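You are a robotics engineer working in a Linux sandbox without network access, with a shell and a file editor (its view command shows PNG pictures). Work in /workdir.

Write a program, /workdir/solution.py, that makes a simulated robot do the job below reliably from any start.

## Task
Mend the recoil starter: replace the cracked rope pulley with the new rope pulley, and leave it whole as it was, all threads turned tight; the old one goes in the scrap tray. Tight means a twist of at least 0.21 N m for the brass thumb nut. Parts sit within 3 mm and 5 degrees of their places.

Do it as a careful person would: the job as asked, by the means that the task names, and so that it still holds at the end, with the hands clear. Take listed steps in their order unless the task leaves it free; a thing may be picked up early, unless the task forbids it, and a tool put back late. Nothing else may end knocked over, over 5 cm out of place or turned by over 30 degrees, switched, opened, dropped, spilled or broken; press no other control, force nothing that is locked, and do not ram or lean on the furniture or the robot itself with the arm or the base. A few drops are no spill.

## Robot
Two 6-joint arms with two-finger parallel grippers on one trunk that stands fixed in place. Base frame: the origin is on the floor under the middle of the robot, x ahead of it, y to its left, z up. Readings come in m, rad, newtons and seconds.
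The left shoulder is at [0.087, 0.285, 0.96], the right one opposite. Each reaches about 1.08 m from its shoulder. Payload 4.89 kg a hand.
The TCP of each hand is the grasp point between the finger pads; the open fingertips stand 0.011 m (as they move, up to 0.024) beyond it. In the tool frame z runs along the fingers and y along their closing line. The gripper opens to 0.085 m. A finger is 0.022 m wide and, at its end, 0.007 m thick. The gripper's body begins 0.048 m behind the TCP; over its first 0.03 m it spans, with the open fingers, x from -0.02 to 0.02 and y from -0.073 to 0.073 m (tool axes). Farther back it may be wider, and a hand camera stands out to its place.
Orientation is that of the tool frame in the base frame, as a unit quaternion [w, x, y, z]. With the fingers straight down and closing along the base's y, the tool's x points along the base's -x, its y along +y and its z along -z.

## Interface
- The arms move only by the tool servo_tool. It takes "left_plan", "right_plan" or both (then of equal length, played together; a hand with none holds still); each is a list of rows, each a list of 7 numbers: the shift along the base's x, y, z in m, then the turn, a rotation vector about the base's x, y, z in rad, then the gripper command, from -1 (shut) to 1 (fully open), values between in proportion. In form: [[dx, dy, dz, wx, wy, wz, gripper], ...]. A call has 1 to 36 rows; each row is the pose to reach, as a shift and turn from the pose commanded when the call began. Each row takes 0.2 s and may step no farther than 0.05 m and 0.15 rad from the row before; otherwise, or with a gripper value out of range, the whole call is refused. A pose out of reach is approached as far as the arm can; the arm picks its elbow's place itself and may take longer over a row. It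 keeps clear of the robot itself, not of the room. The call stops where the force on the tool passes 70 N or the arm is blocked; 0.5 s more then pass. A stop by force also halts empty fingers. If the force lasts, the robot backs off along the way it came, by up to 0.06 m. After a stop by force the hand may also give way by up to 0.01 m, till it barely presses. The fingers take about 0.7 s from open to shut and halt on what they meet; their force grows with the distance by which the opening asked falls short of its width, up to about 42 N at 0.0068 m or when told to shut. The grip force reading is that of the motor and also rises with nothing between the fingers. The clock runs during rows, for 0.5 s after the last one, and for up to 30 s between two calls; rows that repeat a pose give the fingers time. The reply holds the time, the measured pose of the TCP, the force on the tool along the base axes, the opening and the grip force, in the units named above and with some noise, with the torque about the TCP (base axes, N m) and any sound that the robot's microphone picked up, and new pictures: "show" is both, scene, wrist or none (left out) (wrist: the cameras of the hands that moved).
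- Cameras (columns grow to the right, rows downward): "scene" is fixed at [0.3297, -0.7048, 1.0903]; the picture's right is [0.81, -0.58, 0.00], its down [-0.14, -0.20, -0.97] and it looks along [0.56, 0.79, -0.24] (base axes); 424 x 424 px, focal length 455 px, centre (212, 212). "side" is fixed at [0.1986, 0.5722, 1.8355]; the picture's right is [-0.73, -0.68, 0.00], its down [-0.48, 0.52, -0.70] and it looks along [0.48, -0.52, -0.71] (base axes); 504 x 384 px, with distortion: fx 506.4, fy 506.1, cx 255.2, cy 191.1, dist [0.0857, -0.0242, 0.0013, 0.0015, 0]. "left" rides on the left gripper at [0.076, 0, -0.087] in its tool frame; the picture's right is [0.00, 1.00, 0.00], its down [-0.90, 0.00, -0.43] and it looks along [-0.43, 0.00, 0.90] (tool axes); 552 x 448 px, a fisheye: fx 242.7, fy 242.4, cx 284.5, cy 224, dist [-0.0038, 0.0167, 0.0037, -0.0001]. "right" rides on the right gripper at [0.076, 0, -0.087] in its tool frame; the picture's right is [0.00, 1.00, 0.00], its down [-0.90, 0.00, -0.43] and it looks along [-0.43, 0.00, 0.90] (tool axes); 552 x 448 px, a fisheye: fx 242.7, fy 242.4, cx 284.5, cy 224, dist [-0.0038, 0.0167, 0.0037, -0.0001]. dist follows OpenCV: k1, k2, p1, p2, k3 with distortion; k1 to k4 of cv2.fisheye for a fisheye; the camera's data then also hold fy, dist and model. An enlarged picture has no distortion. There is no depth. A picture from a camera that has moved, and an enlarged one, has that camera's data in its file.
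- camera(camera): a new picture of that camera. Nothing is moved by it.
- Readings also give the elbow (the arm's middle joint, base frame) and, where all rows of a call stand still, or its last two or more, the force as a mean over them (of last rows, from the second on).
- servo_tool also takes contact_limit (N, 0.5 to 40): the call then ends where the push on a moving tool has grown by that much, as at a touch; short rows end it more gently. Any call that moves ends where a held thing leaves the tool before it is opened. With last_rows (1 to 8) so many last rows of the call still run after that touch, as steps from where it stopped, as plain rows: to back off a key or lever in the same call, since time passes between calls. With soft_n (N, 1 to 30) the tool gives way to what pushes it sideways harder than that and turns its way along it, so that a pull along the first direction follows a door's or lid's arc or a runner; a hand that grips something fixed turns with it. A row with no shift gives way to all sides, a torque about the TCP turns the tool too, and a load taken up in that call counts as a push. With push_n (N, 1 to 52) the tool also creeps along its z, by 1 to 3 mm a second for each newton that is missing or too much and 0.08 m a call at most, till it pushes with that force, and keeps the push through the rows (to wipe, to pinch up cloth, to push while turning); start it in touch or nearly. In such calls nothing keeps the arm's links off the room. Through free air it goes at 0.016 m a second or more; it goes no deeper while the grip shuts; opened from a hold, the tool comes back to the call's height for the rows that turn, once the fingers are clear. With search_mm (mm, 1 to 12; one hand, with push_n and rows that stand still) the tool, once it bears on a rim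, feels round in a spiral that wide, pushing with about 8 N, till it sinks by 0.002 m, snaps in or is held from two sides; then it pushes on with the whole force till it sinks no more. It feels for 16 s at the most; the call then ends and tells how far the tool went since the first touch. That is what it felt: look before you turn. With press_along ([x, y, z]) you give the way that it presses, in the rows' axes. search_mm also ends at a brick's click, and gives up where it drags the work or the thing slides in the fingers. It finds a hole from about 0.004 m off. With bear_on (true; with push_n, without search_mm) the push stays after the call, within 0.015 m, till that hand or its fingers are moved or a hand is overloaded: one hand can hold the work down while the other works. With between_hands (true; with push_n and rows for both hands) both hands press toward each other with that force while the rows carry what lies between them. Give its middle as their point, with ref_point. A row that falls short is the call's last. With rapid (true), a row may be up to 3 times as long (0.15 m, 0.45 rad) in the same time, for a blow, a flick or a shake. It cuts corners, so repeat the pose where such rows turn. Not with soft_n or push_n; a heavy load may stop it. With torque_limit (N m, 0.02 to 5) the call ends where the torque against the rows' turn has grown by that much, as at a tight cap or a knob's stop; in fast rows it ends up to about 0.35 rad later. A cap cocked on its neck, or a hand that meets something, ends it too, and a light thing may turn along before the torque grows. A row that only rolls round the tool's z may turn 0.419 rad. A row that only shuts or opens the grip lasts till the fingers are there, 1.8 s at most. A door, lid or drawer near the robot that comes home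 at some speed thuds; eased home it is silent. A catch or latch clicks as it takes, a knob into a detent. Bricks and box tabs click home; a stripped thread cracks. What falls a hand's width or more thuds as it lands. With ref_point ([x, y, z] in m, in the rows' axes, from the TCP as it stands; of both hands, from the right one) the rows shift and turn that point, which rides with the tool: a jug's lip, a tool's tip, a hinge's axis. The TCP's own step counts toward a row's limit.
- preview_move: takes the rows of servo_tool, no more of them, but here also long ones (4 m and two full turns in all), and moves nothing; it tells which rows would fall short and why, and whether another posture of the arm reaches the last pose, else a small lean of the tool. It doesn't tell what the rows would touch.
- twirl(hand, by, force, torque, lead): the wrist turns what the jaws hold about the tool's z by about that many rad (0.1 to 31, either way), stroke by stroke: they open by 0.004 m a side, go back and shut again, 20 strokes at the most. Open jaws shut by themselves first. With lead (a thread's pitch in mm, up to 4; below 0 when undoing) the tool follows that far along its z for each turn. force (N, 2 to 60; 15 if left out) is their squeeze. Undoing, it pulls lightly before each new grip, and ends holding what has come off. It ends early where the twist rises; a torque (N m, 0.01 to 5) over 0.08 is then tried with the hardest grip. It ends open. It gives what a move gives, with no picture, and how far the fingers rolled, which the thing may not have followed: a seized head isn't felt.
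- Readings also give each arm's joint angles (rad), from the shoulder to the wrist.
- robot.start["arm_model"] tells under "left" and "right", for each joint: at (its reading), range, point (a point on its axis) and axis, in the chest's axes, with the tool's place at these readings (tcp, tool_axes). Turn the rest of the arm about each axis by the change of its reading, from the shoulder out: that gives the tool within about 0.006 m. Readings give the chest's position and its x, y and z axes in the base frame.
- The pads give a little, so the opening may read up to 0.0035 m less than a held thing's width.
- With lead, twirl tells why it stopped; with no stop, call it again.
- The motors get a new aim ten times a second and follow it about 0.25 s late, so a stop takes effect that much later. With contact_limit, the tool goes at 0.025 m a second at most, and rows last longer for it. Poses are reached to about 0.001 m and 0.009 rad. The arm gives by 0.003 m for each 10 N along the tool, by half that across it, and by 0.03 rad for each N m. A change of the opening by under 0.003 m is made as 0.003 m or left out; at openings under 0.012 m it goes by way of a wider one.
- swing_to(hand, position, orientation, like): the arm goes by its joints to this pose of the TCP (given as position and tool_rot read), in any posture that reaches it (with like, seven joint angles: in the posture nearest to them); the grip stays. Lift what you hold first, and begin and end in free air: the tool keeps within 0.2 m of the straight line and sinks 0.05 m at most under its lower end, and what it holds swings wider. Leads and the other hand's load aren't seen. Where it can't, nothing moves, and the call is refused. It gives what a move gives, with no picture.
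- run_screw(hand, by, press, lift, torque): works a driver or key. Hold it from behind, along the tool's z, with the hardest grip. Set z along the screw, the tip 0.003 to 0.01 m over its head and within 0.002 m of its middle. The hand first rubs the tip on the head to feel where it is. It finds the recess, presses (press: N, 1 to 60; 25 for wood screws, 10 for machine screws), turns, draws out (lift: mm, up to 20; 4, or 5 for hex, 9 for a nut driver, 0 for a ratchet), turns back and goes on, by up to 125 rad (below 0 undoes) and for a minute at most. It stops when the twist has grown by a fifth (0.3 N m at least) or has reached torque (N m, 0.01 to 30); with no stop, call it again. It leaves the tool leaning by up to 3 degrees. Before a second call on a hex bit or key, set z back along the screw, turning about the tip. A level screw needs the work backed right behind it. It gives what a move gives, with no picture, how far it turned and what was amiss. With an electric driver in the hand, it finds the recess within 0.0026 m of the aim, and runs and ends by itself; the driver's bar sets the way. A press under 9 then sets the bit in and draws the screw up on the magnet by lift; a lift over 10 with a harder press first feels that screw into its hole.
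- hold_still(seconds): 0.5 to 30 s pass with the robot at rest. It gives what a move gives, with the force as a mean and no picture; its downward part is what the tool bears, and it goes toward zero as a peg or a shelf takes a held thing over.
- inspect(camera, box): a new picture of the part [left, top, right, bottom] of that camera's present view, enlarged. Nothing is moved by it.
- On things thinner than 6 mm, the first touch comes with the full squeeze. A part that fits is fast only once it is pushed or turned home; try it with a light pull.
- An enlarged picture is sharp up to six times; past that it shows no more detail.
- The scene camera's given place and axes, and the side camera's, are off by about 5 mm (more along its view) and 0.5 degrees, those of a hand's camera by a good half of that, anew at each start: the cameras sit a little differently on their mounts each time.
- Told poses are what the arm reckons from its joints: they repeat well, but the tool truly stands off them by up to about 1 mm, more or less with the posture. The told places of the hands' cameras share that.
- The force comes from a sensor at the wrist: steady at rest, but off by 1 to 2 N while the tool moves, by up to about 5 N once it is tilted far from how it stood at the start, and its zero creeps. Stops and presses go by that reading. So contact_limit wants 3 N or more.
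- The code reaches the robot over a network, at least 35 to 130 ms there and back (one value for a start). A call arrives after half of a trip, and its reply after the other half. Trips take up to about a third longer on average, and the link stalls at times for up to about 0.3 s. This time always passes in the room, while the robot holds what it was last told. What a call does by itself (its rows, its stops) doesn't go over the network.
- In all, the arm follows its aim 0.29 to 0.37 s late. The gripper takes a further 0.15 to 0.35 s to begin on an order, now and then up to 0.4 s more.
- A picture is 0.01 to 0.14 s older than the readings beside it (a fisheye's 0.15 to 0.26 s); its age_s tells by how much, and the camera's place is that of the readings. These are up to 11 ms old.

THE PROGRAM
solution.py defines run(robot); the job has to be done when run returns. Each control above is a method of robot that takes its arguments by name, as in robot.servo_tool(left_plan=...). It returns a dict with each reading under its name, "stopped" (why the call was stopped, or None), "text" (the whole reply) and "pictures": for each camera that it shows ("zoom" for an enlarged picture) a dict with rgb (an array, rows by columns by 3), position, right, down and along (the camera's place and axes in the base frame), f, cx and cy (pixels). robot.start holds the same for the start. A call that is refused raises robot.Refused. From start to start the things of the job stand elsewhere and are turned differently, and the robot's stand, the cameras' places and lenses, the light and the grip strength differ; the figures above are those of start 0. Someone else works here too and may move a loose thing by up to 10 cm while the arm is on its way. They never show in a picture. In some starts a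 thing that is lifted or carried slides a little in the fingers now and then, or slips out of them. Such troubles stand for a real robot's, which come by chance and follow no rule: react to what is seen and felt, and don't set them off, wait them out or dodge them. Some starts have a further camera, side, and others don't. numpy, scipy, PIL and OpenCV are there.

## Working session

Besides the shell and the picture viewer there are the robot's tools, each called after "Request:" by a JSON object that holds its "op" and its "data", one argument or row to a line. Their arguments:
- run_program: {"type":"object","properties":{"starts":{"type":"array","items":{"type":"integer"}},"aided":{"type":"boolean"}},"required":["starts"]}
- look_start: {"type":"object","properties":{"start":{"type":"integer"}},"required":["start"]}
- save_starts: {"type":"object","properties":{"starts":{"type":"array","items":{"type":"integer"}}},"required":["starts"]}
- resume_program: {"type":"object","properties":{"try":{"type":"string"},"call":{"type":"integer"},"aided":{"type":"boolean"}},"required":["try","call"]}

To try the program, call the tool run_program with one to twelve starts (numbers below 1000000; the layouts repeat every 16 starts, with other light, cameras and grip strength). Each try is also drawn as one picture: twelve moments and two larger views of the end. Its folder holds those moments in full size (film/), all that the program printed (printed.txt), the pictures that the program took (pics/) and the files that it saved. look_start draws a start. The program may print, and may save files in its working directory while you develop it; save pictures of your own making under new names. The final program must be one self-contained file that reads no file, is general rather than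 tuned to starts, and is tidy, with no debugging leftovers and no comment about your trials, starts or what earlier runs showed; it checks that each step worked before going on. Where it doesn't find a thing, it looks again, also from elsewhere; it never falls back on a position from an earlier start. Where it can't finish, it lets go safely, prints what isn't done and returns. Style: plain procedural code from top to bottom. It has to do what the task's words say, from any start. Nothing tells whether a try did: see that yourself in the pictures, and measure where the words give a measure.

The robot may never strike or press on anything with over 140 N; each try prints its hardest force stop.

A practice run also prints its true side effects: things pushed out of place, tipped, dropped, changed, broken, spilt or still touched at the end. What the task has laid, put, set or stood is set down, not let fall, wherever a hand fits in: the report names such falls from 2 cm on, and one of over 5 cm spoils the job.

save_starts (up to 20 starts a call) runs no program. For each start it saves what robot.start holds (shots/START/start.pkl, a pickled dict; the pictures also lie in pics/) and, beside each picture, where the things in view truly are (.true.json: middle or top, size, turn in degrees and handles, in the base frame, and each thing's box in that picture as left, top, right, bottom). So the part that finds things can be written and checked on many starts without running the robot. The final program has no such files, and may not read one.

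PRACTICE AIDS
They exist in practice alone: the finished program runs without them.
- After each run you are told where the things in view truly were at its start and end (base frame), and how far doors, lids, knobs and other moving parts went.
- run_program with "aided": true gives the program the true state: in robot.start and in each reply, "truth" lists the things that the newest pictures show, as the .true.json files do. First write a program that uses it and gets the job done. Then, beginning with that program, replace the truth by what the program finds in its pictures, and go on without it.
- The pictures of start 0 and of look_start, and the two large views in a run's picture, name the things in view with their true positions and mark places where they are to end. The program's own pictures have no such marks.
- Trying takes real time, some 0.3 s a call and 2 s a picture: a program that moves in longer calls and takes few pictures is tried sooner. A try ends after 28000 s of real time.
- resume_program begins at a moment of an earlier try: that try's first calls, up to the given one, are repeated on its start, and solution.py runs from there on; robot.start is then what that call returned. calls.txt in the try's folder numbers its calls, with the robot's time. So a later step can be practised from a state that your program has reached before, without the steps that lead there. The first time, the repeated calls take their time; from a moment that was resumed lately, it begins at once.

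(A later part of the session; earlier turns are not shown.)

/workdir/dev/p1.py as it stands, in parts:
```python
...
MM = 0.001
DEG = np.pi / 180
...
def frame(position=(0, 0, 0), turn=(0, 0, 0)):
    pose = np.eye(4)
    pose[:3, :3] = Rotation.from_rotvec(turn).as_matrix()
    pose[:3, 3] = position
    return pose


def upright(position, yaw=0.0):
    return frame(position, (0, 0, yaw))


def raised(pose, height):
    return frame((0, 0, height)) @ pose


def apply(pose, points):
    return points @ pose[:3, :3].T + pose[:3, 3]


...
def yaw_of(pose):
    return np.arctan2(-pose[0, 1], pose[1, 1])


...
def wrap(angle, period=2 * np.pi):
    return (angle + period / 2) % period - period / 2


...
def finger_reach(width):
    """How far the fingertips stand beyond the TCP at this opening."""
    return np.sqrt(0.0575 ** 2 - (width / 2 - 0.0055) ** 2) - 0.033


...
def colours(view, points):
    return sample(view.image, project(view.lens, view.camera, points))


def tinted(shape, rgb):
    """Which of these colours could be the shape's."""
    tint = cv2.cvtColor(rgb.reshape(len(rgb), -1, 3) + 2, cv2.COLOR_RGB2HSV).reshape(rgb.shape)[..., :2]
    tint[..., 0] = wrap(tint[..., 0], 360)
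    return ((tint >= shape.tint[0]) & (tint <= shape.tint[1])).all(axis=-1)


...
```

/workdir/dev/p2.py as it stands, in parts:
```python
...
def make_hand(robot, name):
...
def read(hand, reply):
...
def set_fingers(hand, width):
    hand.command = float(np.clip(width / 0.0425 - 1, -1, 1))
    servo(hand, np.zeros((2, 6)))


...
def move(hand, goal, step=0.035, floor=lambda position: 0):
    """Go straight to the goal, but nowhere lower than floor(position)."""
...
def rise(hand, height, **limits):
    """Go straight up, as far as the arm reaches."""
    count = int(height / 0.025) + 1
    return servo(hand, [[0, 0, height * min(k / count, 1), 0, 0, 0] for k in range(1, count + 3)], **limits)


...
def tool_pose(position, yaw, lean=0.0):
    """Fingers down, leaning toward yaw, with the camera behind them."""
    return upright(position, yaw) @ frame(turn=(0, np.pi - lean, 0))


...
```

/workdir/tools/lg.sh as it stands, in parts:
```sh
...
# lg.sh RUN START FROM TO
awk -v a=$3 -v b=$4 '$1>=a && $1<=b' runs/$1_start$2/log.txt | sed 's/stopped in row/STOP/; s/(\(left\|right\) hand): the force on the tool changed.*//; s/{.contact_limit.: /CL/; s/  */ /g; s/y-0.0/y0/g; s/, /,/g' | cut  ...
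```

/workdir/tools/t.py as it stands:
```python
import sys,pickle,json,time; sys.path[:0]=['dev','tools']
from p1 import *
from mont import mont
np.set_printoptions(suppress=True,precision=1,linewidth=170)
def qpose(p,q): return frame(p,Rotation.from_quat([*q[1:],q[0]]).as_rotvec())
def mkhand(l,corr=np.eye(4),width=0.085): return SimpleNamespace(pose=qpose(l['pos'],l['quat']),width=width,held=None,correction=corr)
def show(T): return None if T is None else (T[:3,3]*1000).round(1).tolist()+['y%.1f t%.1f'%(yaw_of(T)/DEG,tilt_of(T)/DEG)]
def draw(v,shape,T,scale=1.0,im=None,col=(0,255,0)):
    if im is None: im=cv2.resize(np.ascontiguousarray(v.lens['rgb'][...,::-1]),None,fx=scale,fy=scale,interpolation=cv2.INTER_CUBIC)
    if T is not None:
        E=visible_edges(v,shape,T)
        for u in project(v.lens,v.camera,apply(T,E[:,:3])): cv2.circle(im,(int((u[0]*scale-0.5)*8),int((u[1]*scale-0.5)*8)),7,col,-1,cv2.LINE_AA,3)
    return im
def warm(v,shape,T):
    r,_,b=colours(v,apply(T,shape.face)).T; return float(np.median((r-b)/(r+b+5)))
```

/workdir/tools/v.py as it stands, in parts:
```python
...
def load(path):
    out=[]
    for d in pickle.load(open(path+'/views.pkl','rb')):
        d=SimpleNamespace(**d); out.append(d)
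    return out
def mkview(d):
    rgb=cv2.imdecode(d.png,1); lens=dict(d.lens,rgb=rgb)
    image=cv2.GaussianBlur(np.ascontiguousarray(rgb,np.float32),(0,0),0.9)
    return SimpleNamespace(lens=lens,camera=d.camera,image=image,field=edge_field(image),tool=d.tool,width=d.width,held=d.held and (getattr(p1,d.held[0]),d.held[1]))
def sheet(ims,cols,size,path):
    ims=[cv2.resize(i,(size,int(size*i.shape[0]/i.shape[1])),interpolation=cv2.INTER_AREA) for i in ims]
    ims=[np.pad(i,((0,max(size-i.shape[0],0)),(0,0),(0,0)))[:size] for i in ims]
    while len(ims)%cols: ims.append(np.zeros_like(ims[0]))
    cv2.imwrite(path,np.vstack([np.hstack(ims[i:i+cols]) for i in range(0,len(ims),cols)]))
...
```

Request:
{"op": "run_program", "data": {
  "starts": [16,21,25,28],
  "aided": true
}}

```text
start 16: the program ran to its end; ended at 1171 s after 578 calls; force stops 0; side effects: none; picture: runs/025_start16/film.png
truly, at the start (base frame, m): new rope pulley middle [0.928, -0.298, 0.766], turned -67.0 degrees; pawl middle [0.864, 0.126, 0.802], turned 28.0 degrees; pawl middle [0.846, 0.154, 0.802], turned -152.0 degrees; friction plate middle [0.855, 0.14, 0.816], turned -90.0 degrees; brass thumb nut middle [0.855, 0.14, 0.83], turned -90.0 degrees; cracked rope pulley middle [0.855, 0.14, 0.786], turned -90.0 degrees; scrap top [0.806, -0.07, 0.75], turned 59.0 degrees; scrap tray middle [0.806, -0.07, 0.759], turned 59.0 degrees; starter board middle [0.855, -0.06, 0.743], turned -90.0 degrees; starter housing middle [0.855, 0.14, 0.789], turned -90.0 degrees
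truly, at the end (base frame, m): new rope pulley middle [0.928, -0.299, 0.766], turned -67.0 degrees; pawl middle [0.787, 0.388, 0.745], turned -2.0 degrees; pawl middle [0.743, 0.298, 0.745], turned -90.0 degrees; friction plate middle [0.883, 0.309, 0.747], turned -90.0 degrees; brass thumb nut middle [0.815, 0.302, 0.747], turned -100.0 degrees; cracked rope pulley middle [0.854, 0.139, 0.786], turned -90.0 degrees; scrap top [0.806, -0.071, 0.75], turned 59.0 degrees
Trying to take off the near pawl: dropped for the test.
Trying to take off the far pawl: dropped for the test.
Trying to take off the far pawl: the fingers did not close on it properly.
Trying to take off the far pawl: the fingers did not close on it properly.
Trying to take off the far pawl: the fingers did not close on it properly.
Trying to take off the far pawl: the fingers did not close on it properly.
Trying to take off the far pawl: it slipped out of the fingers.
Trying to take off the far pawl: it slipped out of the fingers.
Trying to take off the far pawl: the fingers did not close on it properly.
Not done: take off the far pawl; lay the cracked pulley in the tray; fit the new pulley; fit the near pawl; fit the far pawl; fit the friction plate; fit and tighten the thumb nut

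start 21: the program ran to its end; ended at 972 s after 535 calls; force stops 0; side effects: none; picture: runs/025_start21/film.png
truly, at the start (base frame, m): new rope pulley middle [0.959, -0.152, 0.766], turned -162.0 degrees; pawl middle [0.914, 0.226, 0.802], turned 28.0 degrees; pawl middle [0.896, 0.254, 0.802], turned -152.0 degrees; friction plate middle [0.905, 0.24, 0.816], turned -90.0 degrees; brass thumb nut middle [0.905, 0.24, 0.83], turned -90.0 degrees; cracked rope pulley middle [0.905, 0.24, 0.786], turned -90.0 degrees; scrap top [0.848, 0.048, 0.75], turned -12.0 degrees; starter housing middle [0.905, 0.24, 0.789], turned -90.0 degrees; scrap tray middle [0.848, 0.048, 0.759], turned -12.0 degrees; starter board middle [0.905, 0.04, 0.743], turned -90.0 degrees
truly, at the end (base frame, m): new rope pulley middle [0.906, 0.241, 0.786], turned -89.0 degrees; pawl middle [0.916, 0.227, 0.802], turned 28.0 degrees; pawl middle [0.897, 0.255, 0.802], turned -153.0 degrees; friction plate middle [0.907, 0.24, 0.816], turned -90.0 degrees; brass thumb nut middle [0.906, 0.24, 0.83], turned 36.0 degrees; cracked rope pulley middle [0.851, 0.048, 0.77], turned -90.0 degrees; scrap top [0.849, 0.048, 0.75], turned -12.0 degrees
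Trying to take off the near pawl: dropped for the test.
Trying to take off the far pawl: dropped for the test.
Trying to fit the near pawl: dropped for the test.
Trying to fit the far pawl: dropped for the test.
Trying to fit and tighten the thumb nut: it does not run down to its seat.
The starter is mended.

start 25: the program ran to its end; ended at 1219 s after 637 calls; force stops 0; side effects: none; picture: runs/025_start25/film.png
truly, at the start (base frame, m): new rope pulley middle [0.82, -0.293, 0.766], turned -119.0 degrees; pawl middle [0.864, 0.126, 0.802], turned 28.0 degrees; pawl middle [0.846, 0.154, 0.802], turned -152.0 degrees; friction plate middle [0.855, 0.14, 0.816], turned -90.0 degrees; brass thumb nut middle [0.855, 0.14, 0.83], turned -90.0 degrees; cracked rope pulley middle [0.855, 0.14, 0.786], turned -90.0 degrees; scrap top [0.779, -0.093, 0.75], turned -99.0 degrees; scrap tray middle [0.779, -0.093, 0.759], turned -99.0 degrees; starter housing middle [0.855, 0.14, 0.789], turned -90.0 degrees
truly, at the end (base frame, m): new rope pulley middle [0.855, 0.14, 0.786], turned -89.0 degrees; pawl middle [0.865, 0.127, 0.802], turned 28.0 degrees; pawl middle [0.846, 0.154, 0.802], turned -151.0 degrees; friction plate middle [0.855, 0.14, 0.816], turned -91.0 degrees; brass thumb nut middle [0.855, 0.14, 0.83], turned 32.0 degrees; cracked rope pulley middle [0.781, -0.093, 0.77], turned -90.0 degrees; scrap top [0.779, -0.093, 0.75], turned -99.0 degrees
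Trying to take off the near pawl: dropped for the test.
Trying to take off the far pawl: dropped for the test.
Trying to fit the near pawl: dropped for the test.
Trying to fit the far pawl: dropped for the test.
The starter is mended.

start 28: the program ran to its end; ended at 673 s after 328 calls; force stops 0; side effects: none; picture: runs/025_start28/film.png
truly, at the start (base frame, m): new rope pulley middle [0.775, -0.293, 0.766], turned 93.0 degrees; pawl middle [0.864, 0.126, 0.802], turned 28.0 degrees; pawl middle [0.846, 0.154, 0.802], turned -152.0 degrees; friction plate middle [0.855, 0.14, 0.816], turned -90.0 degrees; brass thumb nut middle [0.855, 0.14, 0.83], turned -90.0 degrees; cracked rope pulley middle [0.855, 0.14, 0.786], turned -90.0 degrees; scrap top [0.816, -0.094, 0.75], turned -126.0 degrees; scrap tray middle [0.816, -0.094, 0.759], turned -126.0 degrees; starter board middle [0.855, -0.06, 0.743], turned -90.0 degrees
truly, at the end (base frame, m): new rope pulley middle [0.775, -0.293, 0.766], turned 93.0 degrees; pawl middle [0.864, 0.126, 0.802], turned 28.0 degrees; pawl middle [0.884, 0.315, 0.745], turned 46.0 degrees; friction plate middle [0.746, 0.313, 0.747], turned -90.0 degrees; brass thumb nut middle [0.815, 0.302, 0.747], turned -97.0 degrees; cracked rope pulley middle [0.855, 0.14, 0.786], turned -90.0 degrees; scrap top [0.816, -0.094, 0.75], turned -126.0 degrees
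Trying to take off the near pawl: dropped for the test.
Trying to take off the near pawl: the fingers did not close on it properly.
Trying to take off the near pawl: the fingers did not close on it properly.
Trying to take off the near pawl: the fingers did not close on it properly.
Trying to take off the near pawl: the fingers did not close on it properly.
Trying to take off the near pawl: the fingers did not close on it properly.
Trying to take off the near pawl: the fingers did not close on it properly.
Trying to take off the near pawl: the fingers did not close on it properly.
Not done: take off the near pawl; take off the far pawl; lay the cracked pulley in the tray; fit the new pulley; fit the near pawl; fit the far pawl; fit the friction plate; fit and tighten the thumb nut
```

```bash
cd /workdir && cat > tools/lb.sh <<'E'
#!/bin/sh
# brief log: lb.sh RUN START FROM TO [width]
awk -v a=$3 -v b=$4 '$1>=a && $1<=b' runs/$1_start$2/log.txt | sed 's/stopped in row/STOP/; s/(\(left\|right\) hand): the force on the tool changed.*//; s/{.contact_limit.: /CL/; s/  */ /g; s/y-0.0/y0/g; s/, /,/g; s/ guess ([^)]*)//; s/ Tz [-0-9.]*//' | awk '{k=$0; sub(/^[0-9]+ [0-9.]+ /,"",k)} /> (free_hand|carry|lower_onto|reach_for|release)/ {next} / \. [lr] / && !/STOP/ && !(pc) {next} {pc=/> close_on/} k!=l {print $1, k} {l=k}' | cut -c1-${5:-165}
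E
chmod +x tools/lb.sh; tools/lb.sh 025 28 170 260; echo; tools/lb.sh 025 16 230 420
```

```text
170 ! TROUBLE close_on the fingers did not close on it properly
170 ! TROUBLE take the fingers did not close on it properly
172 > take left near pawl
172 > search left near pawl 
176 recognise PAWL(872.6 314.4 746.3 y-14.0 t0.0)s0.63 PAWL(907.3 82.0 753.5 y40.8 t4.9)s0.60 PAWL_UPSIDE_DOWN(883.9 105.3 785.0 y-146.3 t10.7)s0.60 true (864 126 79
178 recognise PAWL_ON_SIDE(877.1 315.3 746.3 y170.6 t0.0)s0.86 true (864 126 797 y28 t0) (879 314 738 y170 t90)
178 plan PAWL_ON_SIDE turn 270 w33 shift 0 (876.3 310.3 770.8 y80.6 t0.0)
181 locate PAWL_ON_SIDE -> (879.1 315.2 739.8 y170.8 t0.0) s0.95 true (879 314 738 y170 t90)
181 plan PAWL_ON_SIDE turn 270 w33 shift 0 (878.3 310.3 764.8 y80.8 t0.0)
185 locate PAWL_ON_SIDE -> (879.3 315.1 739.8 y170.5 t0.0) s0.92 true (879 314 738 y170 t90)
186 > close_on left near pawl
187 . l (880.2 310.2 773.4 y80.5 t0.3) w20.0 F [2.1,-1.1,11.3] j1.38 
188 ! TROUBLE close_on the fingers did not close on it properly
188 ! TROUBLE take the fingers did not close on it properly
190 > take left near pawl
190 > search left near pawl 
194 recognise PAWL_UPSIDE_DOWN(898.8 89.0 764.6 y38.0 t4.6)s0.66 true (864 126 797 y28 t0) (876 315 738 y170 t90)
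196 recognise true (864 126 797 y28 t0) (876 315 738 y170 t90)
199 recognise PAWL_ON_SIDE(873.9 315.3 737.4 y-18.5 t0.0)s0.71 true (864 126 797 y28 t0) (876 315 738 y170 t90)
201 recognise PAWL_ON_SIDE(875.5 315.4 743.4 y170.7 t0.0)s0.86 true (864 126 797 y28 t0) (876 315 738 y170 t90)
201 plan PAWL_ON_SIDE turn 180 w10 shift 0 (870.5 316.2 768.9 y-9.3 t0.0)
203 locate PAWL_ON_SIDE -> (875.2 315.8 745.7 y-9.4 t8.5) s0.81 true (876 315 738 y170 t90)
203 plan PAWL_ON_SIDE turn 0 w10 shift 0 (866.5 316.9 770.2 y-9.4 t8.5)
207 locate PAWL_ON_SIDE -> (874.5 315.8 742.6 y171.0 t8.5) s0.72 true (876 315 738 y170 t90)
209 > close_on left near pawl
210 . l (883.4 314.8 770.0 y171.0 t8.4) w1.5 F [0.2,-0.2,0.4] j2.95 
211 ! TROUBLE close_on the fingers did not close on it properly
211 ! TROUBLE take the fingers did not close on it properly
213 > take left near pawl
213 > search left near pawl 
217 recognise PAWL_ON_SIDE(867.0 349.8 746.3 y11.0 t0.0)s0.70 PAWL_UPSIDE_DOWN(863.1 157.9 831.6 y66.5 t18.3)s0.65 PAWL(882.7 149.8 809.7 y72.3 t15.0)s0.63 PAWL_UPSI
219 recognise PAWL_ON_SIDE(874.6 351.0 741.1 y-169.0 t0.0)s0.87 true (864 126 797 y28 t0) (875 351 738 y-169 t90)
219 plan PAWL_ON_SIDE turn 180 w10 shift 0 (869.7 350.0 766.6 y11.0 t0.0)
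221 locate PAWL_ON_SIDE -> (874.6 351.2 741.1 y-168.8 t0.0) s0.85 true (875 351 738 y-169 t90)
221 plan PAWL_ON_SIDE turn 180 w10 shift 0 (869.7 350.3 766.6 y11.2 t0.0)
225 locate PAWL_ON_SIDE -> (872.9 351.0 741.1 y-168.2 t0.0) s0.75 true (875 351 738 y-169 t90)
226 > close_on left near pawl
227 . l (868.0 350.7 766.6 y11.6 t0.2) w11.2 F [-0.3,-0.2,-0.1] j0.12 
227 > tip_over left
227 > park left
230 locate PAWL_ON_SIDE -> (887.1 319.4 759.7 y-134.1 t11.0) s0.86 true (884 315 761 y-135 t89)
232 . l (878.9 310.3 768.9 y44.9 t11.3) w11.2 F [0.6,-0.5,0.9] j0.70 CL3.0} STOP 9 
235 locate PAWL_ON_SIDE -> (881.6 312.8 740.3 y-135.2 t0.0) s0.90 true (882 312 738 y-135 t90)
235 > search left near pawl 
238 recognise PAWL_ON_SIDE(878.1 312.9 746.3 y-135.0 t0.0)s0.70 true (864 126 797 y28 t0) (882 312 738 y-135 t90)
240 recognise PAWL_ON_SIDE(881.8 312.8 741.0 y-135.2 t0.0)s0.91 true (864 126 797 y28 t0) (882 312 738 y-135 t90)
242 locate PAWL_ON_SIDE -> (881.3 312.7 741.0 y-135.3 t0.0) s0.92 true (882 312 738 y-135 t90)
246 locate PAWL_ON_SIDE -> (881.6 312.2 739.7 y-135.2 t0.0) s0.83 true (882 312 738 y-135 t90)
247 > close_on left near pawl
248 . l (879.3 316.4 772.6 y-45.3 t0.4) w24.9 F [0.5,-0.6,0.7] j-0.83 STOP 2 (left hand): the held thing left the tool; the commanded pose is now the measured one 
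249 ! TROUBLE close_on the fingers did not close on it properly
249 ! TROUBLE take the fingers did not close on it properly
251 > take left near pawl
251 > search left near pawl 
254 recognise PAWL_ON_SIDE(876.8 311.1 746.3 y-135.4 t0.0)s0.71 PAWL_UPSIDE_DOWN(910.9 76.6 747.2 y38.4 t4.2)s0.61 true (864 126 797 y28 t0) (880 310 738 y-136 t90)
256 recognise PAWL_ON_SIDE(880.3 311.1 740.7 y-135.6 t0.0)s0.91 true (864 126 797 y28 t0) (880 310 738 y-136 t90)
256 plan PAWL_ON_SIDE turn 270 w33 shift 0 (883.8 307.6 765.2 y134.4 t0.0)
259 locate PAWL_ON_SIDE -> (880.2 310.5 740.7 y-135.5 t0.0) s0.92 true (880 310 738 y-136 t90)
259 plan PAWL_ON_SIDE turn 270 w33 shift 0 (883.7 306.9 765.2 y134.5 t0.0)

230 locate PAWL_ON_SIDE -> (726.5 321.1 763.8 y0.5 t0.0) s0.72 true (727 321 762 y0 t90)
234 . l (727.4 336.2 759.6 y90.2 t66.2) w32.3 F [0.7,-0.2,0.3] j0.76 CL3.0} STOP 6 
236 > search left near pawl 
240 recognise PAWL(729.5 324.1 735.3 y-3.1 t0.0)s0.90 PAWL(882.2 101.1 775.6 y-134.9 t36.4)s0.71 PAWL_ON_SIDE(835.0 186.1 756.7 y14.7 t26.2)s0.45 true (864 125 797 y
242 recognise PAWL(727.1 324.3 739.5 y-3.0 t0.0)s0.96 true (864 125 797 y28 t0) (728 325 740 y-3 t0)
245 locate PAWL -> (727.1 324.4 739.5 y-2.8 t0.0) s0.98 true (728 325 740 y-3 t0)
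249 locate PAWL -> (726.7 324.3 739.5 y-2.7 t0.0) s0.95 true (728 325 740 y-3 t0)
250 > close_on left near pawl
251 . l (726.6 324.9 765.7 y87.1 t0.0) w32.8 F [-0.6,-0.1,0.4] j1.46 
251 > park left
255 locate PAWL -> (743.0 296.7 763.5 y-90.4 t0.1) s0.83 true (743 297 764 y-90 t0)
257 . l (742.6 297.8 765.6 y0.5 t0.1) w32.8 F [-0.4,-0.1,1.3] j-0.01 CL3.0} STOP 7 
260 locate PAWL -> (742.3 297.2 739.4 y-89.4 t0.0) s0.91 true (743 298 740 y-90 t0)
260 > persist take off the far pawl far pawl
263 locate HOUSING -> (854.3 138.3 745.4 y0 t0.0) s0.91 true (855 139 746 y-90 t0)
263 > take left far pawl
266 locate PAWL -> (863.5 124.6 796.4 y28.2 t0.0) s0.93 true (864 125 797 y28 t0)
270 locate PAWL -> (863.4 124.5 796.4 y27.9 t0.0) s0.86 true (864 125 797 y28 t0)
271 > close_on left far pawl
272 . l (863.3 125.0 822.8 y117.7 t0.3) w32.8 F [-0.5,-0.3,0.8] j2.25 
272 > park left
274 !! INJECTED DROP far pawl row 1 of 20
276 ! TROUBLE carry dropped for the test
276 ! TROUBLE park dropped for the test
278 > take left far pawl
278 > search left far pawl 
281 recognise PAWL(859.8 147.6 833.0 y105.6 t21.0)s0.70 PAWL_ON_SIDE(885.8 114.2 794.9 y10.8 t0.0)s0.61 PAWL_ON_SIDE(910.1 105.3 766.7 y15.4 t18.6)s0.60 PAWL_UPSIDE_
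283 recognise true (899 112 779 y12 t90) (743 298 740 y-90 t0)
285 recognise PAWL_ON_SIDE(895.8 111.6 788.8 y11.3 t0.0)s0.79 true (899 112 779 y12 t90) (743 298 740 y-90 t0)
285 plan PAWL_ON_SIDE turn 180 w10 shift 0 (900.7 112.6 814.3 y-168.7 t0.0)
288 locate PAWL_ON_SIDE -> (898.6 111.9 779.9 y11.7 t0.0) s0.84 true (899 112 779 y12 t90)
288 plan PAWL_ON_SIDE turn 180 w10 shift 0 (903.5 112.9 806.9 y-168.3 t0.0)
292 locate PAWL_ON_SIDE -> (898.1 111.6 779.9 y11.2 t0.0) s0.71 true (899 112 779 y12 t90)
293 > close_on left far pawl
294 . l (903.1 112.4 807.2 y-168.7 t0.4) w11.2 F [-0.1,-0.2,0.7] j-2.75 
294 > tip_over left
294 > park left
298 locate PAWL_ON_SIDE -> (777.2 360.1 763.7 y-134.8 t0.4) s0.77 true (777 360 762 y-135 t90)
300 . l (775.7 358.6 766.3 y44.8 t0.7) w11.2 F [-0.2,0.0,1.3] j0.68 CL3.0} STOP 7 
303 locate PAWL_ON_SIDE -> (778.7 361.7 739.4 y-135.3 t0.0) s0.84 true (779 362 738 y-135 t90)
303 > search left far pawl 
306 recognise PAWL_ON_SIDE(775.4 361.3 745.4 y-134.9 t0.0)s0.73 PAWL_UPSIDE_DOWN(906.4 119.4 775.4 y64.3 t0.0)s0.64 PAWL_ON_SIDE(940.5 86.8 743.3 y43.3 t2.9)s0.47 tr
308 recognise PAWL_ON_SIDE(778.7 361.5 739.8 y-135.1 t0.0)s0.92 true (779 362 738 y-135 t90) (743 298 740 y-90 t0)
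310 locate PAWL_ON_SIDE -> (778.4 361.3 739.8 y-135.3 t0.0) s0.90 true (779 362 738 y-135 t90)
314 locate PAWL_ON_SIDE -> (778.4 361.3 739.8 y-135.5 t0.0) s0.86 true (779 362 738 y-135 t90)
315 > close_on left far pawl
316 . l (775.0 364.9 764.6 y-45.2 t0.5) w32.3 F [-0.2,-0.1,0.6] j-0.90 
316 > tip_over left
320 locate PAWL_ON_SIDE -> (781.7 384.4 763.9 y-0.1 t0.2) s0.72 true (782 385 762 y0 t90)
324 . l (783.7 401.6 759.3 y90.2 t65.9) w32.3 F [1.1,0.2,0.4] j0.70 CL3.0} STOP 6 
326 > search left far pawl 
330 recognise PAWL_UPSIDE_DOWN(784.5 388.5 738.3 y-6.0 t0.0)s0.90 PAWL_UPSIDE_DOWN(897.0 129.0 792.3 y85.4 t0.0)s0.74 PAWL_UPSIDE_DOWN(854.3 167.6 825.4 y67.4 t0.0)s
332 recognise PAWL_UPSIDE_DOWN(783.7 388.6 738.3 y-5.8 t0.0)s0.97 true (784 389 740 y-6 t180) (743 298 740 y-90 t0)
335 locate PAWL_UPSIDE_DOWN -> (783.3 389.3 738.3 y-5.5 t0.0) s0.97 true (784 389 740 y-6 t180)
339 locate PAWL_UPSIDE_DOWN -> (783.5 390.0 738.3 y-6.2 t0.0) s0.93 true (784 389 740 y-6 t180)
340 > close_on left far pawl
341 . l (783.1 384.4 764.3 y83.8 t0.4) w32.8 F [-0.2,-0.6,0.6] j1.32 
341 > tip_over left
344 locate PAWL_UPSIDE_DOWN -> (782.3 385.7 763.5 y-1.1 t0.1) s0.90 true (783 385 766 y0 t179)
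348 . l (786.3 399.2 759.5 y90.1 t65.9) w32.8 F [0.5,-0.1,0.1] j0.71 CL3.0} STOP 8 
350 > search left far pawl 
354 recognise PAWL_ON_SIDE(780.0 385.5 747.5 y-3.0 t0.0)s0.76 PAWL(896.2 130.9 793.0 y86.1 t0.0)s0.74 PAWL_UPSIDE_DOWN(854.6 168.0 825.4 y67.3 t0.0)s0.69 true (787 3
356 recognise PAWL_ON_SIDE(783.0 385.7 746.3 y-3.3 t0.0)s0.83 true (787 386 738 y-3 t90) (743 298 740 y-90 t0)
359 locate PAWL_ON_SIDE -> (786.3 385.9 738.6 y-3.4 t0.0) s0.94 true (787 386 738 y-3 t90)
363 locate PAWL_ON_SIDE -> (786.2 386.3 738.6 y-3.3 t0.0) s0.90 true (787 386 738 y-3 t90)
364 > close_on left far pawl
365 . l (786.2 382.1 764.4 y86.5 t0.2) w26.7 F [0.3,-0.1,1.8] j1.38 
366 ! TROUBLE close_on the fingers did not close on it properly
366 ! TROUBLE take the fingers did not close on it properly
368 > take left far pawl
368 > search left far pawl 
372 recognise PAWL_UPSIDE_DOWN(888.4 139.4 800.4 y89.2 t0.0)s0.76 PAWL_ON_SIDE(779.5 385.8 745.4 y-3.0 t0.0)s0.74 PAWL(861.4 164.1 825.4 y88.9 t0.0)s0.72 PAWL(803.3 
374 recognise true (786 387 738 y-3 t90) (743 298 740 y-90 t0)
376 recognise PAWL_ON_SIDE(781.5 385.7 747.2 y-3.0 t0.0)s0.83 true (786 387 738 y-3 t90) (743 298 740 y-90 t0)
376 plan PAWL_ON_SIDE turn 270 w33 shift 0 (781.8 390.7 771.7 y-93.0 t0.0)
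379 locate PAWL_ON_SIDE -> (784.7 385.8 739.2 y-2.9 t0.0) s0.94 true (786 387 738 y-3 t90)
379 plan PAWL_ON_SIDE turn 270 w33 shift 0 (785.0 390.8 763.9 y-92.9 t0.0)
383 locate PAWL_ON_SIDE -> (784.8 385.6 739.2 y-3.0 t0.0) s0.84 true (786 387 738 y-3 t90)
384 > close_on left far pawl
385 . l (785.1 390.5 764.3 y-92.9 t0.1) w24.8 F [0.0,-0.6,1.1] j-1.76 
386 ! TROUBLE close_on the fingers did not close on it properly
386 ! TROUBLE take the fingers did not close on it properly
388 > take left far pawl
388 > search left far pawl 
392 recognise PAWL_ON_SIDE(778.4 385.8 745.4 y-3.0 t0.0)s0.74 PAWL(888.4 142.6 800.4 y87.1 t0.0)s0.70 PAWL(855.3 173.2 825.1 y72.5 t7.5)s0.69 PAWL(908.3 125.6 775.4 
394 recognise PAWL_ON_SIDE(780.4 385.9 745.4 y-2.9 t0.0)s0.83 true (784 387 738 y-3 t90) (743 298 740 y-90 t0)
394 plan PAWL_ON_SIDE turn 0 w10 shift 0 (775.4 386.2 770.9 y-2.9 t0.0)
396 locate PAWL_ON_SIDE -> (780.0 386.1 745.4 y-2.9 t0.0) s0.79 true (784 387 738 y-3 t90)
396 plan PAWL_ON_SIDE turn 0 w10 shift 0 (775.1 386.4 770.9 y-2.9 t0.0)
400 locate PAWL_ON_SIDE -> (780.1 386.2 742.9 y-2.9 t0.0) s0.84 true (784 387 738 y-3 t90)
401 > close_on left far pawl
402 . l (775.1 386.6 770.2 y-2.7 t0.2) w11.2 F [-0.3,-0.6,0.2] j-0.19 
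402 > tip_over left
402 > park left
405 locate PAWL_ON_SIDE -> (778.7 360.2 763.9 y44.2 t0.3) s0.78 true (782 363 758 y45 t87)
407 . l (775.2 357.7 770.4 y45.3 t0.3) w11.2 F [-0.1,-0.6,1.3] j0.69 CL3.0} STOP 4 
410 locate PAWL_ON_SIDE -> (781.1 362.9 739.4 y45.0 t0.0) s0.88 true (782 364 738 y45 t90)
410 > search left far pawl 
413 recognise PAWL(861.0 157.5 817.5 y78.7 t10.5)s0.71 PAWL_ON_SIDE(783.4 363.1 735.7 y45.6 t0.0)s0.71 PAWL_UPSIDE_DOWN(879.8 141.9 800.4 y65.9 t0.0)s0.66 PAWL(905.7
415 recognise true (782 364 738 y45 t90) (743 298 740 y-90 t0)
417 recognise PAWL_ON_SIDE(782.5 363.2 735.7 y45.3 t0.0)s0.90 true (782 364 738 y45 t90) (743 298 740 y-90 t0)
420 locate PAWL_ON_SIDE -> (781.4 363.6 738.9 y45.0 t0.0) s0.94 true (782 364 738 y45 t90)
```

```bash
cd /workdir && cat > tmp/exp.py <<'E'


def run(robot):
    hand = make_hand(robot, "left")
    def truth():
        r = robot.inspect(camera="left", box=[150, 150, 420, 400])
        t = min((t for t in r["truth"] if t["name"] == "pawl"), key=lambda t: t["centre"][2])
        return upright((*t["centre"][:2], 0.74), t["yaw"] * DEG), t
    hand.command = 44 / 42.5 - 1
    rise(hand, 0.05)
    for tips, squeeze, lean, pitch in [(1, 8, 0, 0), (0, 8, 0, 0), (-0.7, 8, 0, 0), (0, 3, 0, 0), (1, 3, 0, 0), (0, 8, 0, 4), (0, 8, 0, -4), (0, 8, 20, 0), (-1.5, 8, 0, 0)]:
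        pose, t = truth()
        yaw = yaw_of(pose) + np.pi / 2
        sense = 1
        if abs(wrap(yaw)) > np.pi / 2: yaw += np.pi; sense = -1
        goal = tool_pose(pose[:3, 3], yaw, lean * DEG) @ frame(turn=(sense * pitch * DEG, 0, 0)) @ frame(((0 if lean else 5) * MM, 0, -finger_reach(0.0326)))
        pts = apply(goal, np.array([(x, y, finger_reach(0.0326)) for x in (-0.011, 0.011) for y in (-0.0163, 0.0163)]))
        goal = raised(goal, 0.74 + tips * MM - pts[:, 2].min())
        move(hand, raised(goal, 0.03)); set_fingers(hand, 0.040)
        move(hand, raised(goal, 0.003)); move(hand, goal); z = hand.pose[2, 3] - goal[2, 3]
        set_fingers(hand, 0.0326 - squeeze * MM)
        r = robot.hold_still(seconds=0.5); w = hand.width
        rise(hand, 0.02); _, u = truth()
        print(tips, squeeze, lean, pitch, "dz %.1f" % (z / MM), "w %.1f %.1f" % (w / MM, hand.width / MM), r["left_force"], r["left_gripper_force"], t["centre"], t["yaw"], t["tilt"], "->", u["centre"], u["tilt"])
        move(hand, raised(goal, 0.0005)); set_fingers(hand, 0.046); rise(hand, 0.05)
E
cat dev/p1.py dev/p2.py tmp/exp.py > solution.py
```

```text
(no output)
```

Request:
{"op": "resume_program", "data": {
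  "try": "025_start28",
  "call": 246,
  "aided": true
}}

```text
start 28: the program crashed; ended at 494 s after 0 calls; force stops 0; side effects: none; picture: runs/026_start28/film.png
truly, at the start (base frame, m): new rope pulley middle [0.775, -0.293, 0.766], turned 93.0 degrees; pawl middle [0.864, 0.126, 0.802], turned 28.0 degrees; pawl middle [0.846, 0.154, 0.802], turned -152.0 degrees; friction plate middle [0.855, 0.14, 0.816], turned -90.0 degrees; brass thumb nut middle [0.855, 0.14, 0.83], turned -90.0 degrees; cracked rope pulley middle [0.855, 0.14, 0.786], turned -90.0 degrees; scrap top [0.816, -0.094, 0.75], turned -126.0 degrees; scrap tray middle [0.816, -0.094, 0.759], turned -126.0 degrees; starter board middle [0.855, -0.06, 0.743], turned -90.0 degrees
truly, at the end (base frame, m): new rope pulley middle [0.775, -0.293, 0.766], turned 93.0 degrees; pawl middle [0.864, 0.126, 0.802], turned 28.0 degrees; pawl middle [0.882, 0.312, 0.745], turned -135.0 degrees; friction plate middle [0.746, 0.313, 0.747], turned -90.0 degrees; brass thumb nut middle [0.815, 0.302, 0.747], turned -97.0 degrees; cracked rope pulley middle [0.855, 0.14, 0.786], turned -90.0 degrees; scrap top [0.816, -0.094, 0.75], turned -126.0 degrees; starter housing middle [0.855, 0.14, 0.789], turned -90.0 degrees; recoil starter leaflet middle [1.14, 0.064, 0.873], turned -96.0 degrees; starter board middle [0.855, -0.06, 0.743], turned -90.0 degrees; scrap tray middle [0.816, -0.094, 0.759], turned -126.0 degrees
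Traceback (most recent call last):
  File "solution.py", line 1290, in run
    hand = make_hand(robot, "left")
  File "solution.py", line 477, in make_hand
    view = make_view(hand, read(hand, robot.start)["pictures"][name])
                           ~~~~~~~~~~~~~~~~~~~~~~~~~~~~~~~~~~~^^^^^^
KeyError: 'left'
```

```bash
cd /workdir && python3 - <<'E'
s=open('tmp/exp.py').read()
s=s.replace('''    hand = make_hand(robot, "left")
''','''    hand = SimpleNamespace(robot=robot, name="left", command=1.0, grip=None, held=None, hold=None, wrist_sense=1)
    read(hand, robot.hold_still(seconds=0.5)); hand.aim = hand.pose
    hand.wrist_sense = np.sign(hand.wrist * (yaw_of(hand.pose))); read(hand, robot.hold_still(seconds=0.5))
''')
open('tmp/exp.py','w').write(s)
E
cat dev/p1.py dev/p2.py tmp/exp.py > solution.py
```

```text
(no output)
```

Request:
{"op": "resume_program", "data": {
  "try": "025_start28",
  "call": 246,
  "aided": true
}}

```text
start 28: the program crashed; ended at 509 s after 13 calls; force stops 0; side effects: rs pawl1 is still touched; picture: runs/027_start28/film.png
truly, at the start (base frame, m): new rope pulley middle [0.775, -0.293, 0.766], turned 93.0 degrees; pawl middle [0.864, 0.126, 0.802], turned 28.0 degrees; pawl middle [0.846, 0.154, 0.802], turned -152.0 degrees; friction plate middle [0.855, 0.14, 0.816], turned -90.0 degrees; brass thumb nut middle [0.855, 0.14, 0.83], turned -90.0 degrees; cracked rope pulley middle [0.855, 0.14, 0.786], turned -90.0 degrees; scrap top [0.816, -0.094, 0.75], turned -126.0 degrees; scrap tray middle [0.816, -0.094, 0.759], turned -126.0 degrees; starter board middle [0.855, -0.06, 0.743], turned -90.0 degrees
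truly, at the end (base frame, m): new rope pulley middle [0.775, -0.293, 0.766], turned 93.0 degrees; pawl middle [0.864, 0.126, 0.802], turned 28.0 degrees; pawl middle [0.885, 0.312, 0.745], turned -135.0 degrees; friction plate middle [0.746, 0.313, 0.747], turned -90.0 degrees; brass thumb nut middle [0.815, 0.302, 0.747], turned -97.0 degrees; cracked rope pulley middle [0.855, 0.14, 0.786], turned -90.0 degrees; scrap top [0.816, -0.094, 0.75], turned -126.0 degrees; starter housing middle [0.855, 0.14, 0.789], turned -90.0 degrees; recoil starter leaflet middle [1.14, 0.064, 0.873], turned -96.0 degrees; starter board middle [0.855, -0.06, 0.743], turned -90.0 degrees; scrap tray middle [0.816, -0.094, 0.759], turned -126.0 degrees
1 8 0 0 dz 0.1 w 30.4 24.0 [-1.2, 0.0, 6.0] 16.9 [0.882, 0.312, 0.745] -135.0 90 -> [0.885, 0.312, 0.745] 90
Traceback (most recent call last):
  File "solution.py", line 1313, in run
    move(hand, raised(goal, 0.0005)); set_fingers(hand, 0.046); rise(hand, 0.05)
    ~~~~^^^^^^^^^^^^^^^^^^^^^^^^^^^^
  File "solution.py", line 567, in move
    raise Trouble(f"the {hand.name} hand cannot get there")
<run_path>.Trouble: the left hand cannot get there
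```

```bash
cd /workdir && python3 - <<'E'
s=open('tmp/exp.py').read()
s=s.replace('''        move(hand, raised(goal, 0.0005)); set_fingers''','''        if hand.width > 0.029: move(hand, raised(goal, 0.0005))
        set_fingers''')
open('tmp/exp.py','w').write(s)
E
cat dev/p1.py dev/p2.py tmp/exp.py > solution.py
```

```text
(no output)
```

Request:
{"op": "resume_program", "data": {
  "try": "025_start28",
  "call": 246,
  "aided": true
}}

```text
start 28: the program ran to its end; ended at 623 s after 109 calls; force stops 0; side effects: none; picture: runs/028_start28/film.png
truly, at the start (base frame, m): new rope pulley middle [0.775, -0.293, 0.766], turned 93.0 degrees; pawl middle [0.864, 0.126, 0.802], turned 28.0 degrees; pawl middle [0.846, 0.154, 0.802], turned -152.0 degrees; friction plate middle [0.855, 0.14, 0.816], turned -90.0 degrees; brass thumb nut middle [0.855, 0.14, 0.83], turned -90.0 degrees; cracked rope pulley middle [0.855, 0.14, 0.786], turned -90.0 degrees; scrap top [0.816, -0.094, 0.75], turned -126.0 degrees; scrap tray middle [0.816, -0.094, 0.759], turned -126.0 degrees; starter board middle [0.855, -0.06, 0.743], turned -90.0 degrees
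truly, at the end (base frame, m): new rope pulley middle [0.775, -0.293, 0.766], turned 93.0 degrees; pawl middle [0.864, 0.126, 0.802], turned 28.0 degrees; pawl middle [0.872, 0.301, 0.745], turned -135.0 degrees; friction plate middle [0.746, 0.313, 0.747], turned -90.0 degrees; brass thumb nut middle [0.815, 0.302, 0.747], turned -97.0 degrees; cracked rope pulley middle [0.855, 0.14, 0.786], turned -90.0 degrees; scrap top [0.816, -0.094, 0.75], turned -126.0 degrees; starter housing middle [0.855, 0.14, 0.789], turned -90.0 degrees; recoil starter leaflet middle [1.14, 0.064, 0.873], turned -96.0 degrees; starter board middle [0.855, -0.06, 0.743], turned -90.0 degrees; scrap tray middle [0.816, -0.094, 0.759], turned -126.0 degrees
1 8 0 0 dz 0.1 w 26.0 20.9 [-1.4, 0.3, 9.6] 17.6 [0.882, 0.312, 0.745] -135.0 90 -> [0.878, 0.308, 0.745] 90
0 8 0 0 dz -0.3 w 32.3 32.3 [0.0, -0.9, 0.4] 40.9 [0.878, 0.308, 0.745] -135.0 90 -> [0.877, 0.307, 0.764] 90
-0.7 8 0 0 dz 0.5 w 32.3 32.3 [-0.8, -0.6, 3.1] 40.5 [0.877, 0.308, 0.745] -135.0 90 -> [0.877, 0.308, 0.764] 90
0 3 0 0 dz -0.2 w 32.3 32.3 [0.1, -0.5, 0.4] 20.3 [0.877, 0.307, 0.745] -135.0 90 -> [0.876, 0.307, 0.765] 90
1 3 0 0 dz 0.5 w 28.8 29.3 [0.0, -0.4, 0.6] 0.0 [0.876, 0.307, 0.745] -135.0 90 -> [0.875, 0.306, 0.745] 90
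0 8 0 4 dz -0.1 w 24.4 24.9 [-0.4, -0.5, 0.7] 0.2 [0.877, 0.307, 0.745] -135.0 90 -> [0.875, 0.305, 0.745] 90
0 8 0 -4 dz 0.5 w 32.8 32.8 [-0.1, -0.7, 0.1] 41.2 [0.875, 0.305, 0.745] -136.0 90 -> [0.874, 0.304, 0.765] 90
0 8 20 0 dz -0.0 w 26.4 34.1 [0.1, 0.5, 8.6] 18.5 [0.875, 0.305, 0.745] -136.0 90 -> [0.872, 0.301, 0.745] 90
-1.5 8 0 0 dz 0.9 w 32.3 32.3 [-1.0, -1.6, 5.8] 40.5 [0.872, 0.301, 0.745] -135.0 90 -> [0.872, 0.301, 0.764] 90
```

```bash
cd /workdir && export OMP_NUM_THREADS=1 && n=$(grep -n "persist  fit and tighten" runs/025_start21/log.txt | cut -d: -f1); tail -n +$n runs/025_start21/log.txt | sed 's/stopped in row/STOP/; s/(left hand): the force on the tool changed.*//; s/  */ /g; s/, /,/g' | grep -v "close_on" | awk 'NR>22 && (/limit/ || /locate/ || />/ || /TROUBLE/)' | cut -c1-190 | head -44; python3 - <<'E'
import sys; sys.path[:0]=['dev','tools']
from v import *
ims=[]
for p,ns in (('runs/025_start28',(176,194,217)),('runs/025_start16',(281,372,413))):
    for d in load(p):
        if d.n in ns:
            v=mkview(d); sh=getattr(p1,d.shape); sc=500/v.image.shape[1]
            im=draw(v,sh,d.pose,sc); ims.append(im)
            c=colours(v,apply(d.pose,sh.face)); h=cv2.cvtColor(c[None]+2,cv2.COLOR_RGB2HSV)[0]
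            print(d.n,d.shape,v.image.shape,tinted(sh,c).mean().round(2),np.percentile(h,[10,50,90],axis=0).T.round(2).tolist())
sheet(ims,3,500,'/tmp/v.png')
E
```

```text
437 801.0 . l (905.7 240.0 858.4 y-168.2 t0.4) w26.8 F [-2.3,-2.7,3.4] Tz 0.03 j-2.88 {'torque_limit': 0.1} 
438 802.8 . l (905.7 240.1 858.4 y-168.4 t0.3) w26.8 F [0.5,-1.2,0.4] Tz 0.0 j-2.88 {'contact_limit': 4.0} STOP 6 
443 814.7 . l (905.9 240.5 856.5 y-167.8 t0.1) w27.3 F [-0.1,-0.3,0.0] Tz 0.06 j-2.88 {'torque_limit': 0.1} 
448 827.1 . l (906.2 240.4 855.9 y-167.8 t0.4) w26.8 F [-0.2,-0.8,0.0] Tz 0.04 j-2.88 {'torque_limit': 0.1} 
453 839.5 . l (906.3 240.4 855.3 y-167.9 t0.2) w27.3 F [0.1,-1.4,-0.2] Tz 0.03 j-2.88 {'torque_limit': 0.1} 
458 852.3 . l (906.3 240.3 853.9 y-168.1 t0.2) w27.3 F [0.7,-1.0,0.1] Tz 0.02 j-2.88 {'torque_limit': 0.1} 
463 864.1 . l (906.1 240.5 852.4 y-168.1 t0.2) w27.3 F [0.2,-0.3,0.0] Tz 0.03 j-2.88 {'torque_limit': 0.1} 
468 874.9 . l (906.4 240.4 851.9 y-26.7 t0.2) w26.8 F [-0.2,-1.3,0.1] Tz -0.12 j-0.41 {'torque_limit': 0.1} STOP 10 (left hand): the torque grew by the amount asked; the commanded pose is no
473 884.1 . l (906.1 240.6 851.8 y149.0 t0.2) w27.3 F [-0.3,-0.2,-0.2] Tz -0.23 j2.65 {'torque_limit': 0.1} STOP 2 (left hand): the torque grew by the amount asked; the commanded pose is now
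478 890.9 . l (906.1 240.6 851.9 y160.1 t0.2) w26.8 F [0.3,0.0,0.2] Tz -0.07 j2.85 {'torque_limit': 0.1} STOP 2 (left hand): the torque grew by the amount asked; the commanded pose is now th
483 897.1 . l (905.9 240.6 851.8 y157.9 t0.2) w27.3 F [0.3,-0.1,0.4] Tz -0.09 j2.81 {'torque_limit': 0.1} STOP 2 (left hand): the torque grew by the amount asked; the commanded pose is now t
488 904.1 . l (906.7 240.3 851.7 y154.3 t0.2) w27.3 F [0.0,-0.8,0.4] Tz -0.15 j2.75 {'torque_limit': 0.1} STOP 2 (left hand): the torque grew by the amount asked; the commanded pose is now t
493 911.0 . l (906.6 240.2 850.6 y149.3 t0.2) w27.3 F [0.0,-0.4,0.1] Tz -0.22 j2.66 {'torque_limit': 0.1} STOP 3 (left hand): the torque grew by the amount asked; the commanded pose is now t
498 917.7 . l (906.6 240.3 850.8 y159.6 t0.3) w27.3 F [0.0,0.3,0.3] Tz -0.05 j2.84 {'torque_limit': 0.1} STOP 2 (left hand): the torque grew by the amount asked; the commanded pose is now th
498 917.7 > free_hand left
500 920.5 > free_hand right
503 924.0 locate HOUSING guess (906.4 240.6 745.7 y0.1 t0.0) -> (907.0 241.1 745.7 y0.1 t0.0) s0.91 true (906 240 746 y-90 t0)
503 924.0 > reach_for left thumb nut
505 925.7 locate NUT guess (906.5 240.6 824.7 y-2.9 t0.1) -> (905.8 240.9 824.7 y-2.9 t0.1) s0.84 true (906 240 823 y56 t0)
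508 932.6 . l (906.2 241.0 851.2 y0.3 t0.2) w44.5 F [0.3,-0.7,0.1] Tz 0.01 j0.06 {'contact_limit': 3.0} 
509 932.6 locate NUT guess (905.8 240.9 824.7 y-2.9 t0.1) -> (906.6 240.9 823.1 y-2.9 t0.1) s0.80 true (906 240 823 y56 t0)
514 940.4 . l (906.7 240.2 849.2 y157.3 t0.2) w26.8 F [0.6,-1.0,0.5] Tz -0.12 j2.80 {'torque_limit': 0.1} STOP 2 (left hand): the torque grew by the amount asked; the commanded pose is now t
514 940.4 > tighten left thumb nut 
529 960.7 > release left 
532 963.9 locate NUT guess (907.3 241.1 822.7 y-18.3 t0.0) -> (907.1 240.5 824.0 y-18.3 t0.0) s0.87 true (906 240 823 y36 t0)
532 963.9 > persist withdraw 
535 971.6 > persist withdraw 
176 PAWL (552, 552, 3) 1.0 [[25.63, 25.82, 25.94], [0.65, 0.68, 0.68], [228.12, 231.93, 233.04]]
194 PAWL_UPSIDE_DOWN (552, 552, 3) 0.43 [[2.58, 7.35, 23.07], [0.5, 0.73, 0.75], [48.29, 62.58, 67.08]]
217 PAWL_ON_SIDE (552, 552, 3) 1.0 [[25.45, 25.76, 26.03], [0.69, 0.69, 0.71], [202.07, 210.08, 213.11]]
281 PAWL (552, 552, 3) 0.43 [[5.61, 8.7, 21.14], [0.57, 0.75, 0.77], [66.03, 80.67, 83.53]]
372 PAWL_UPSIDE_DOWN (552, 552, 3) 0.43 [[22.79, 35.55, 39.96], [0.3, 0.34, 0.42], [243.15, 246.95, 255.77]]
413 PAWL (552, 552, 3) 0.43 [[6.72, 9.58, 22.53], [0.56, 0.7, 0.75], [79.28, 95.77, 109.58]]
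```

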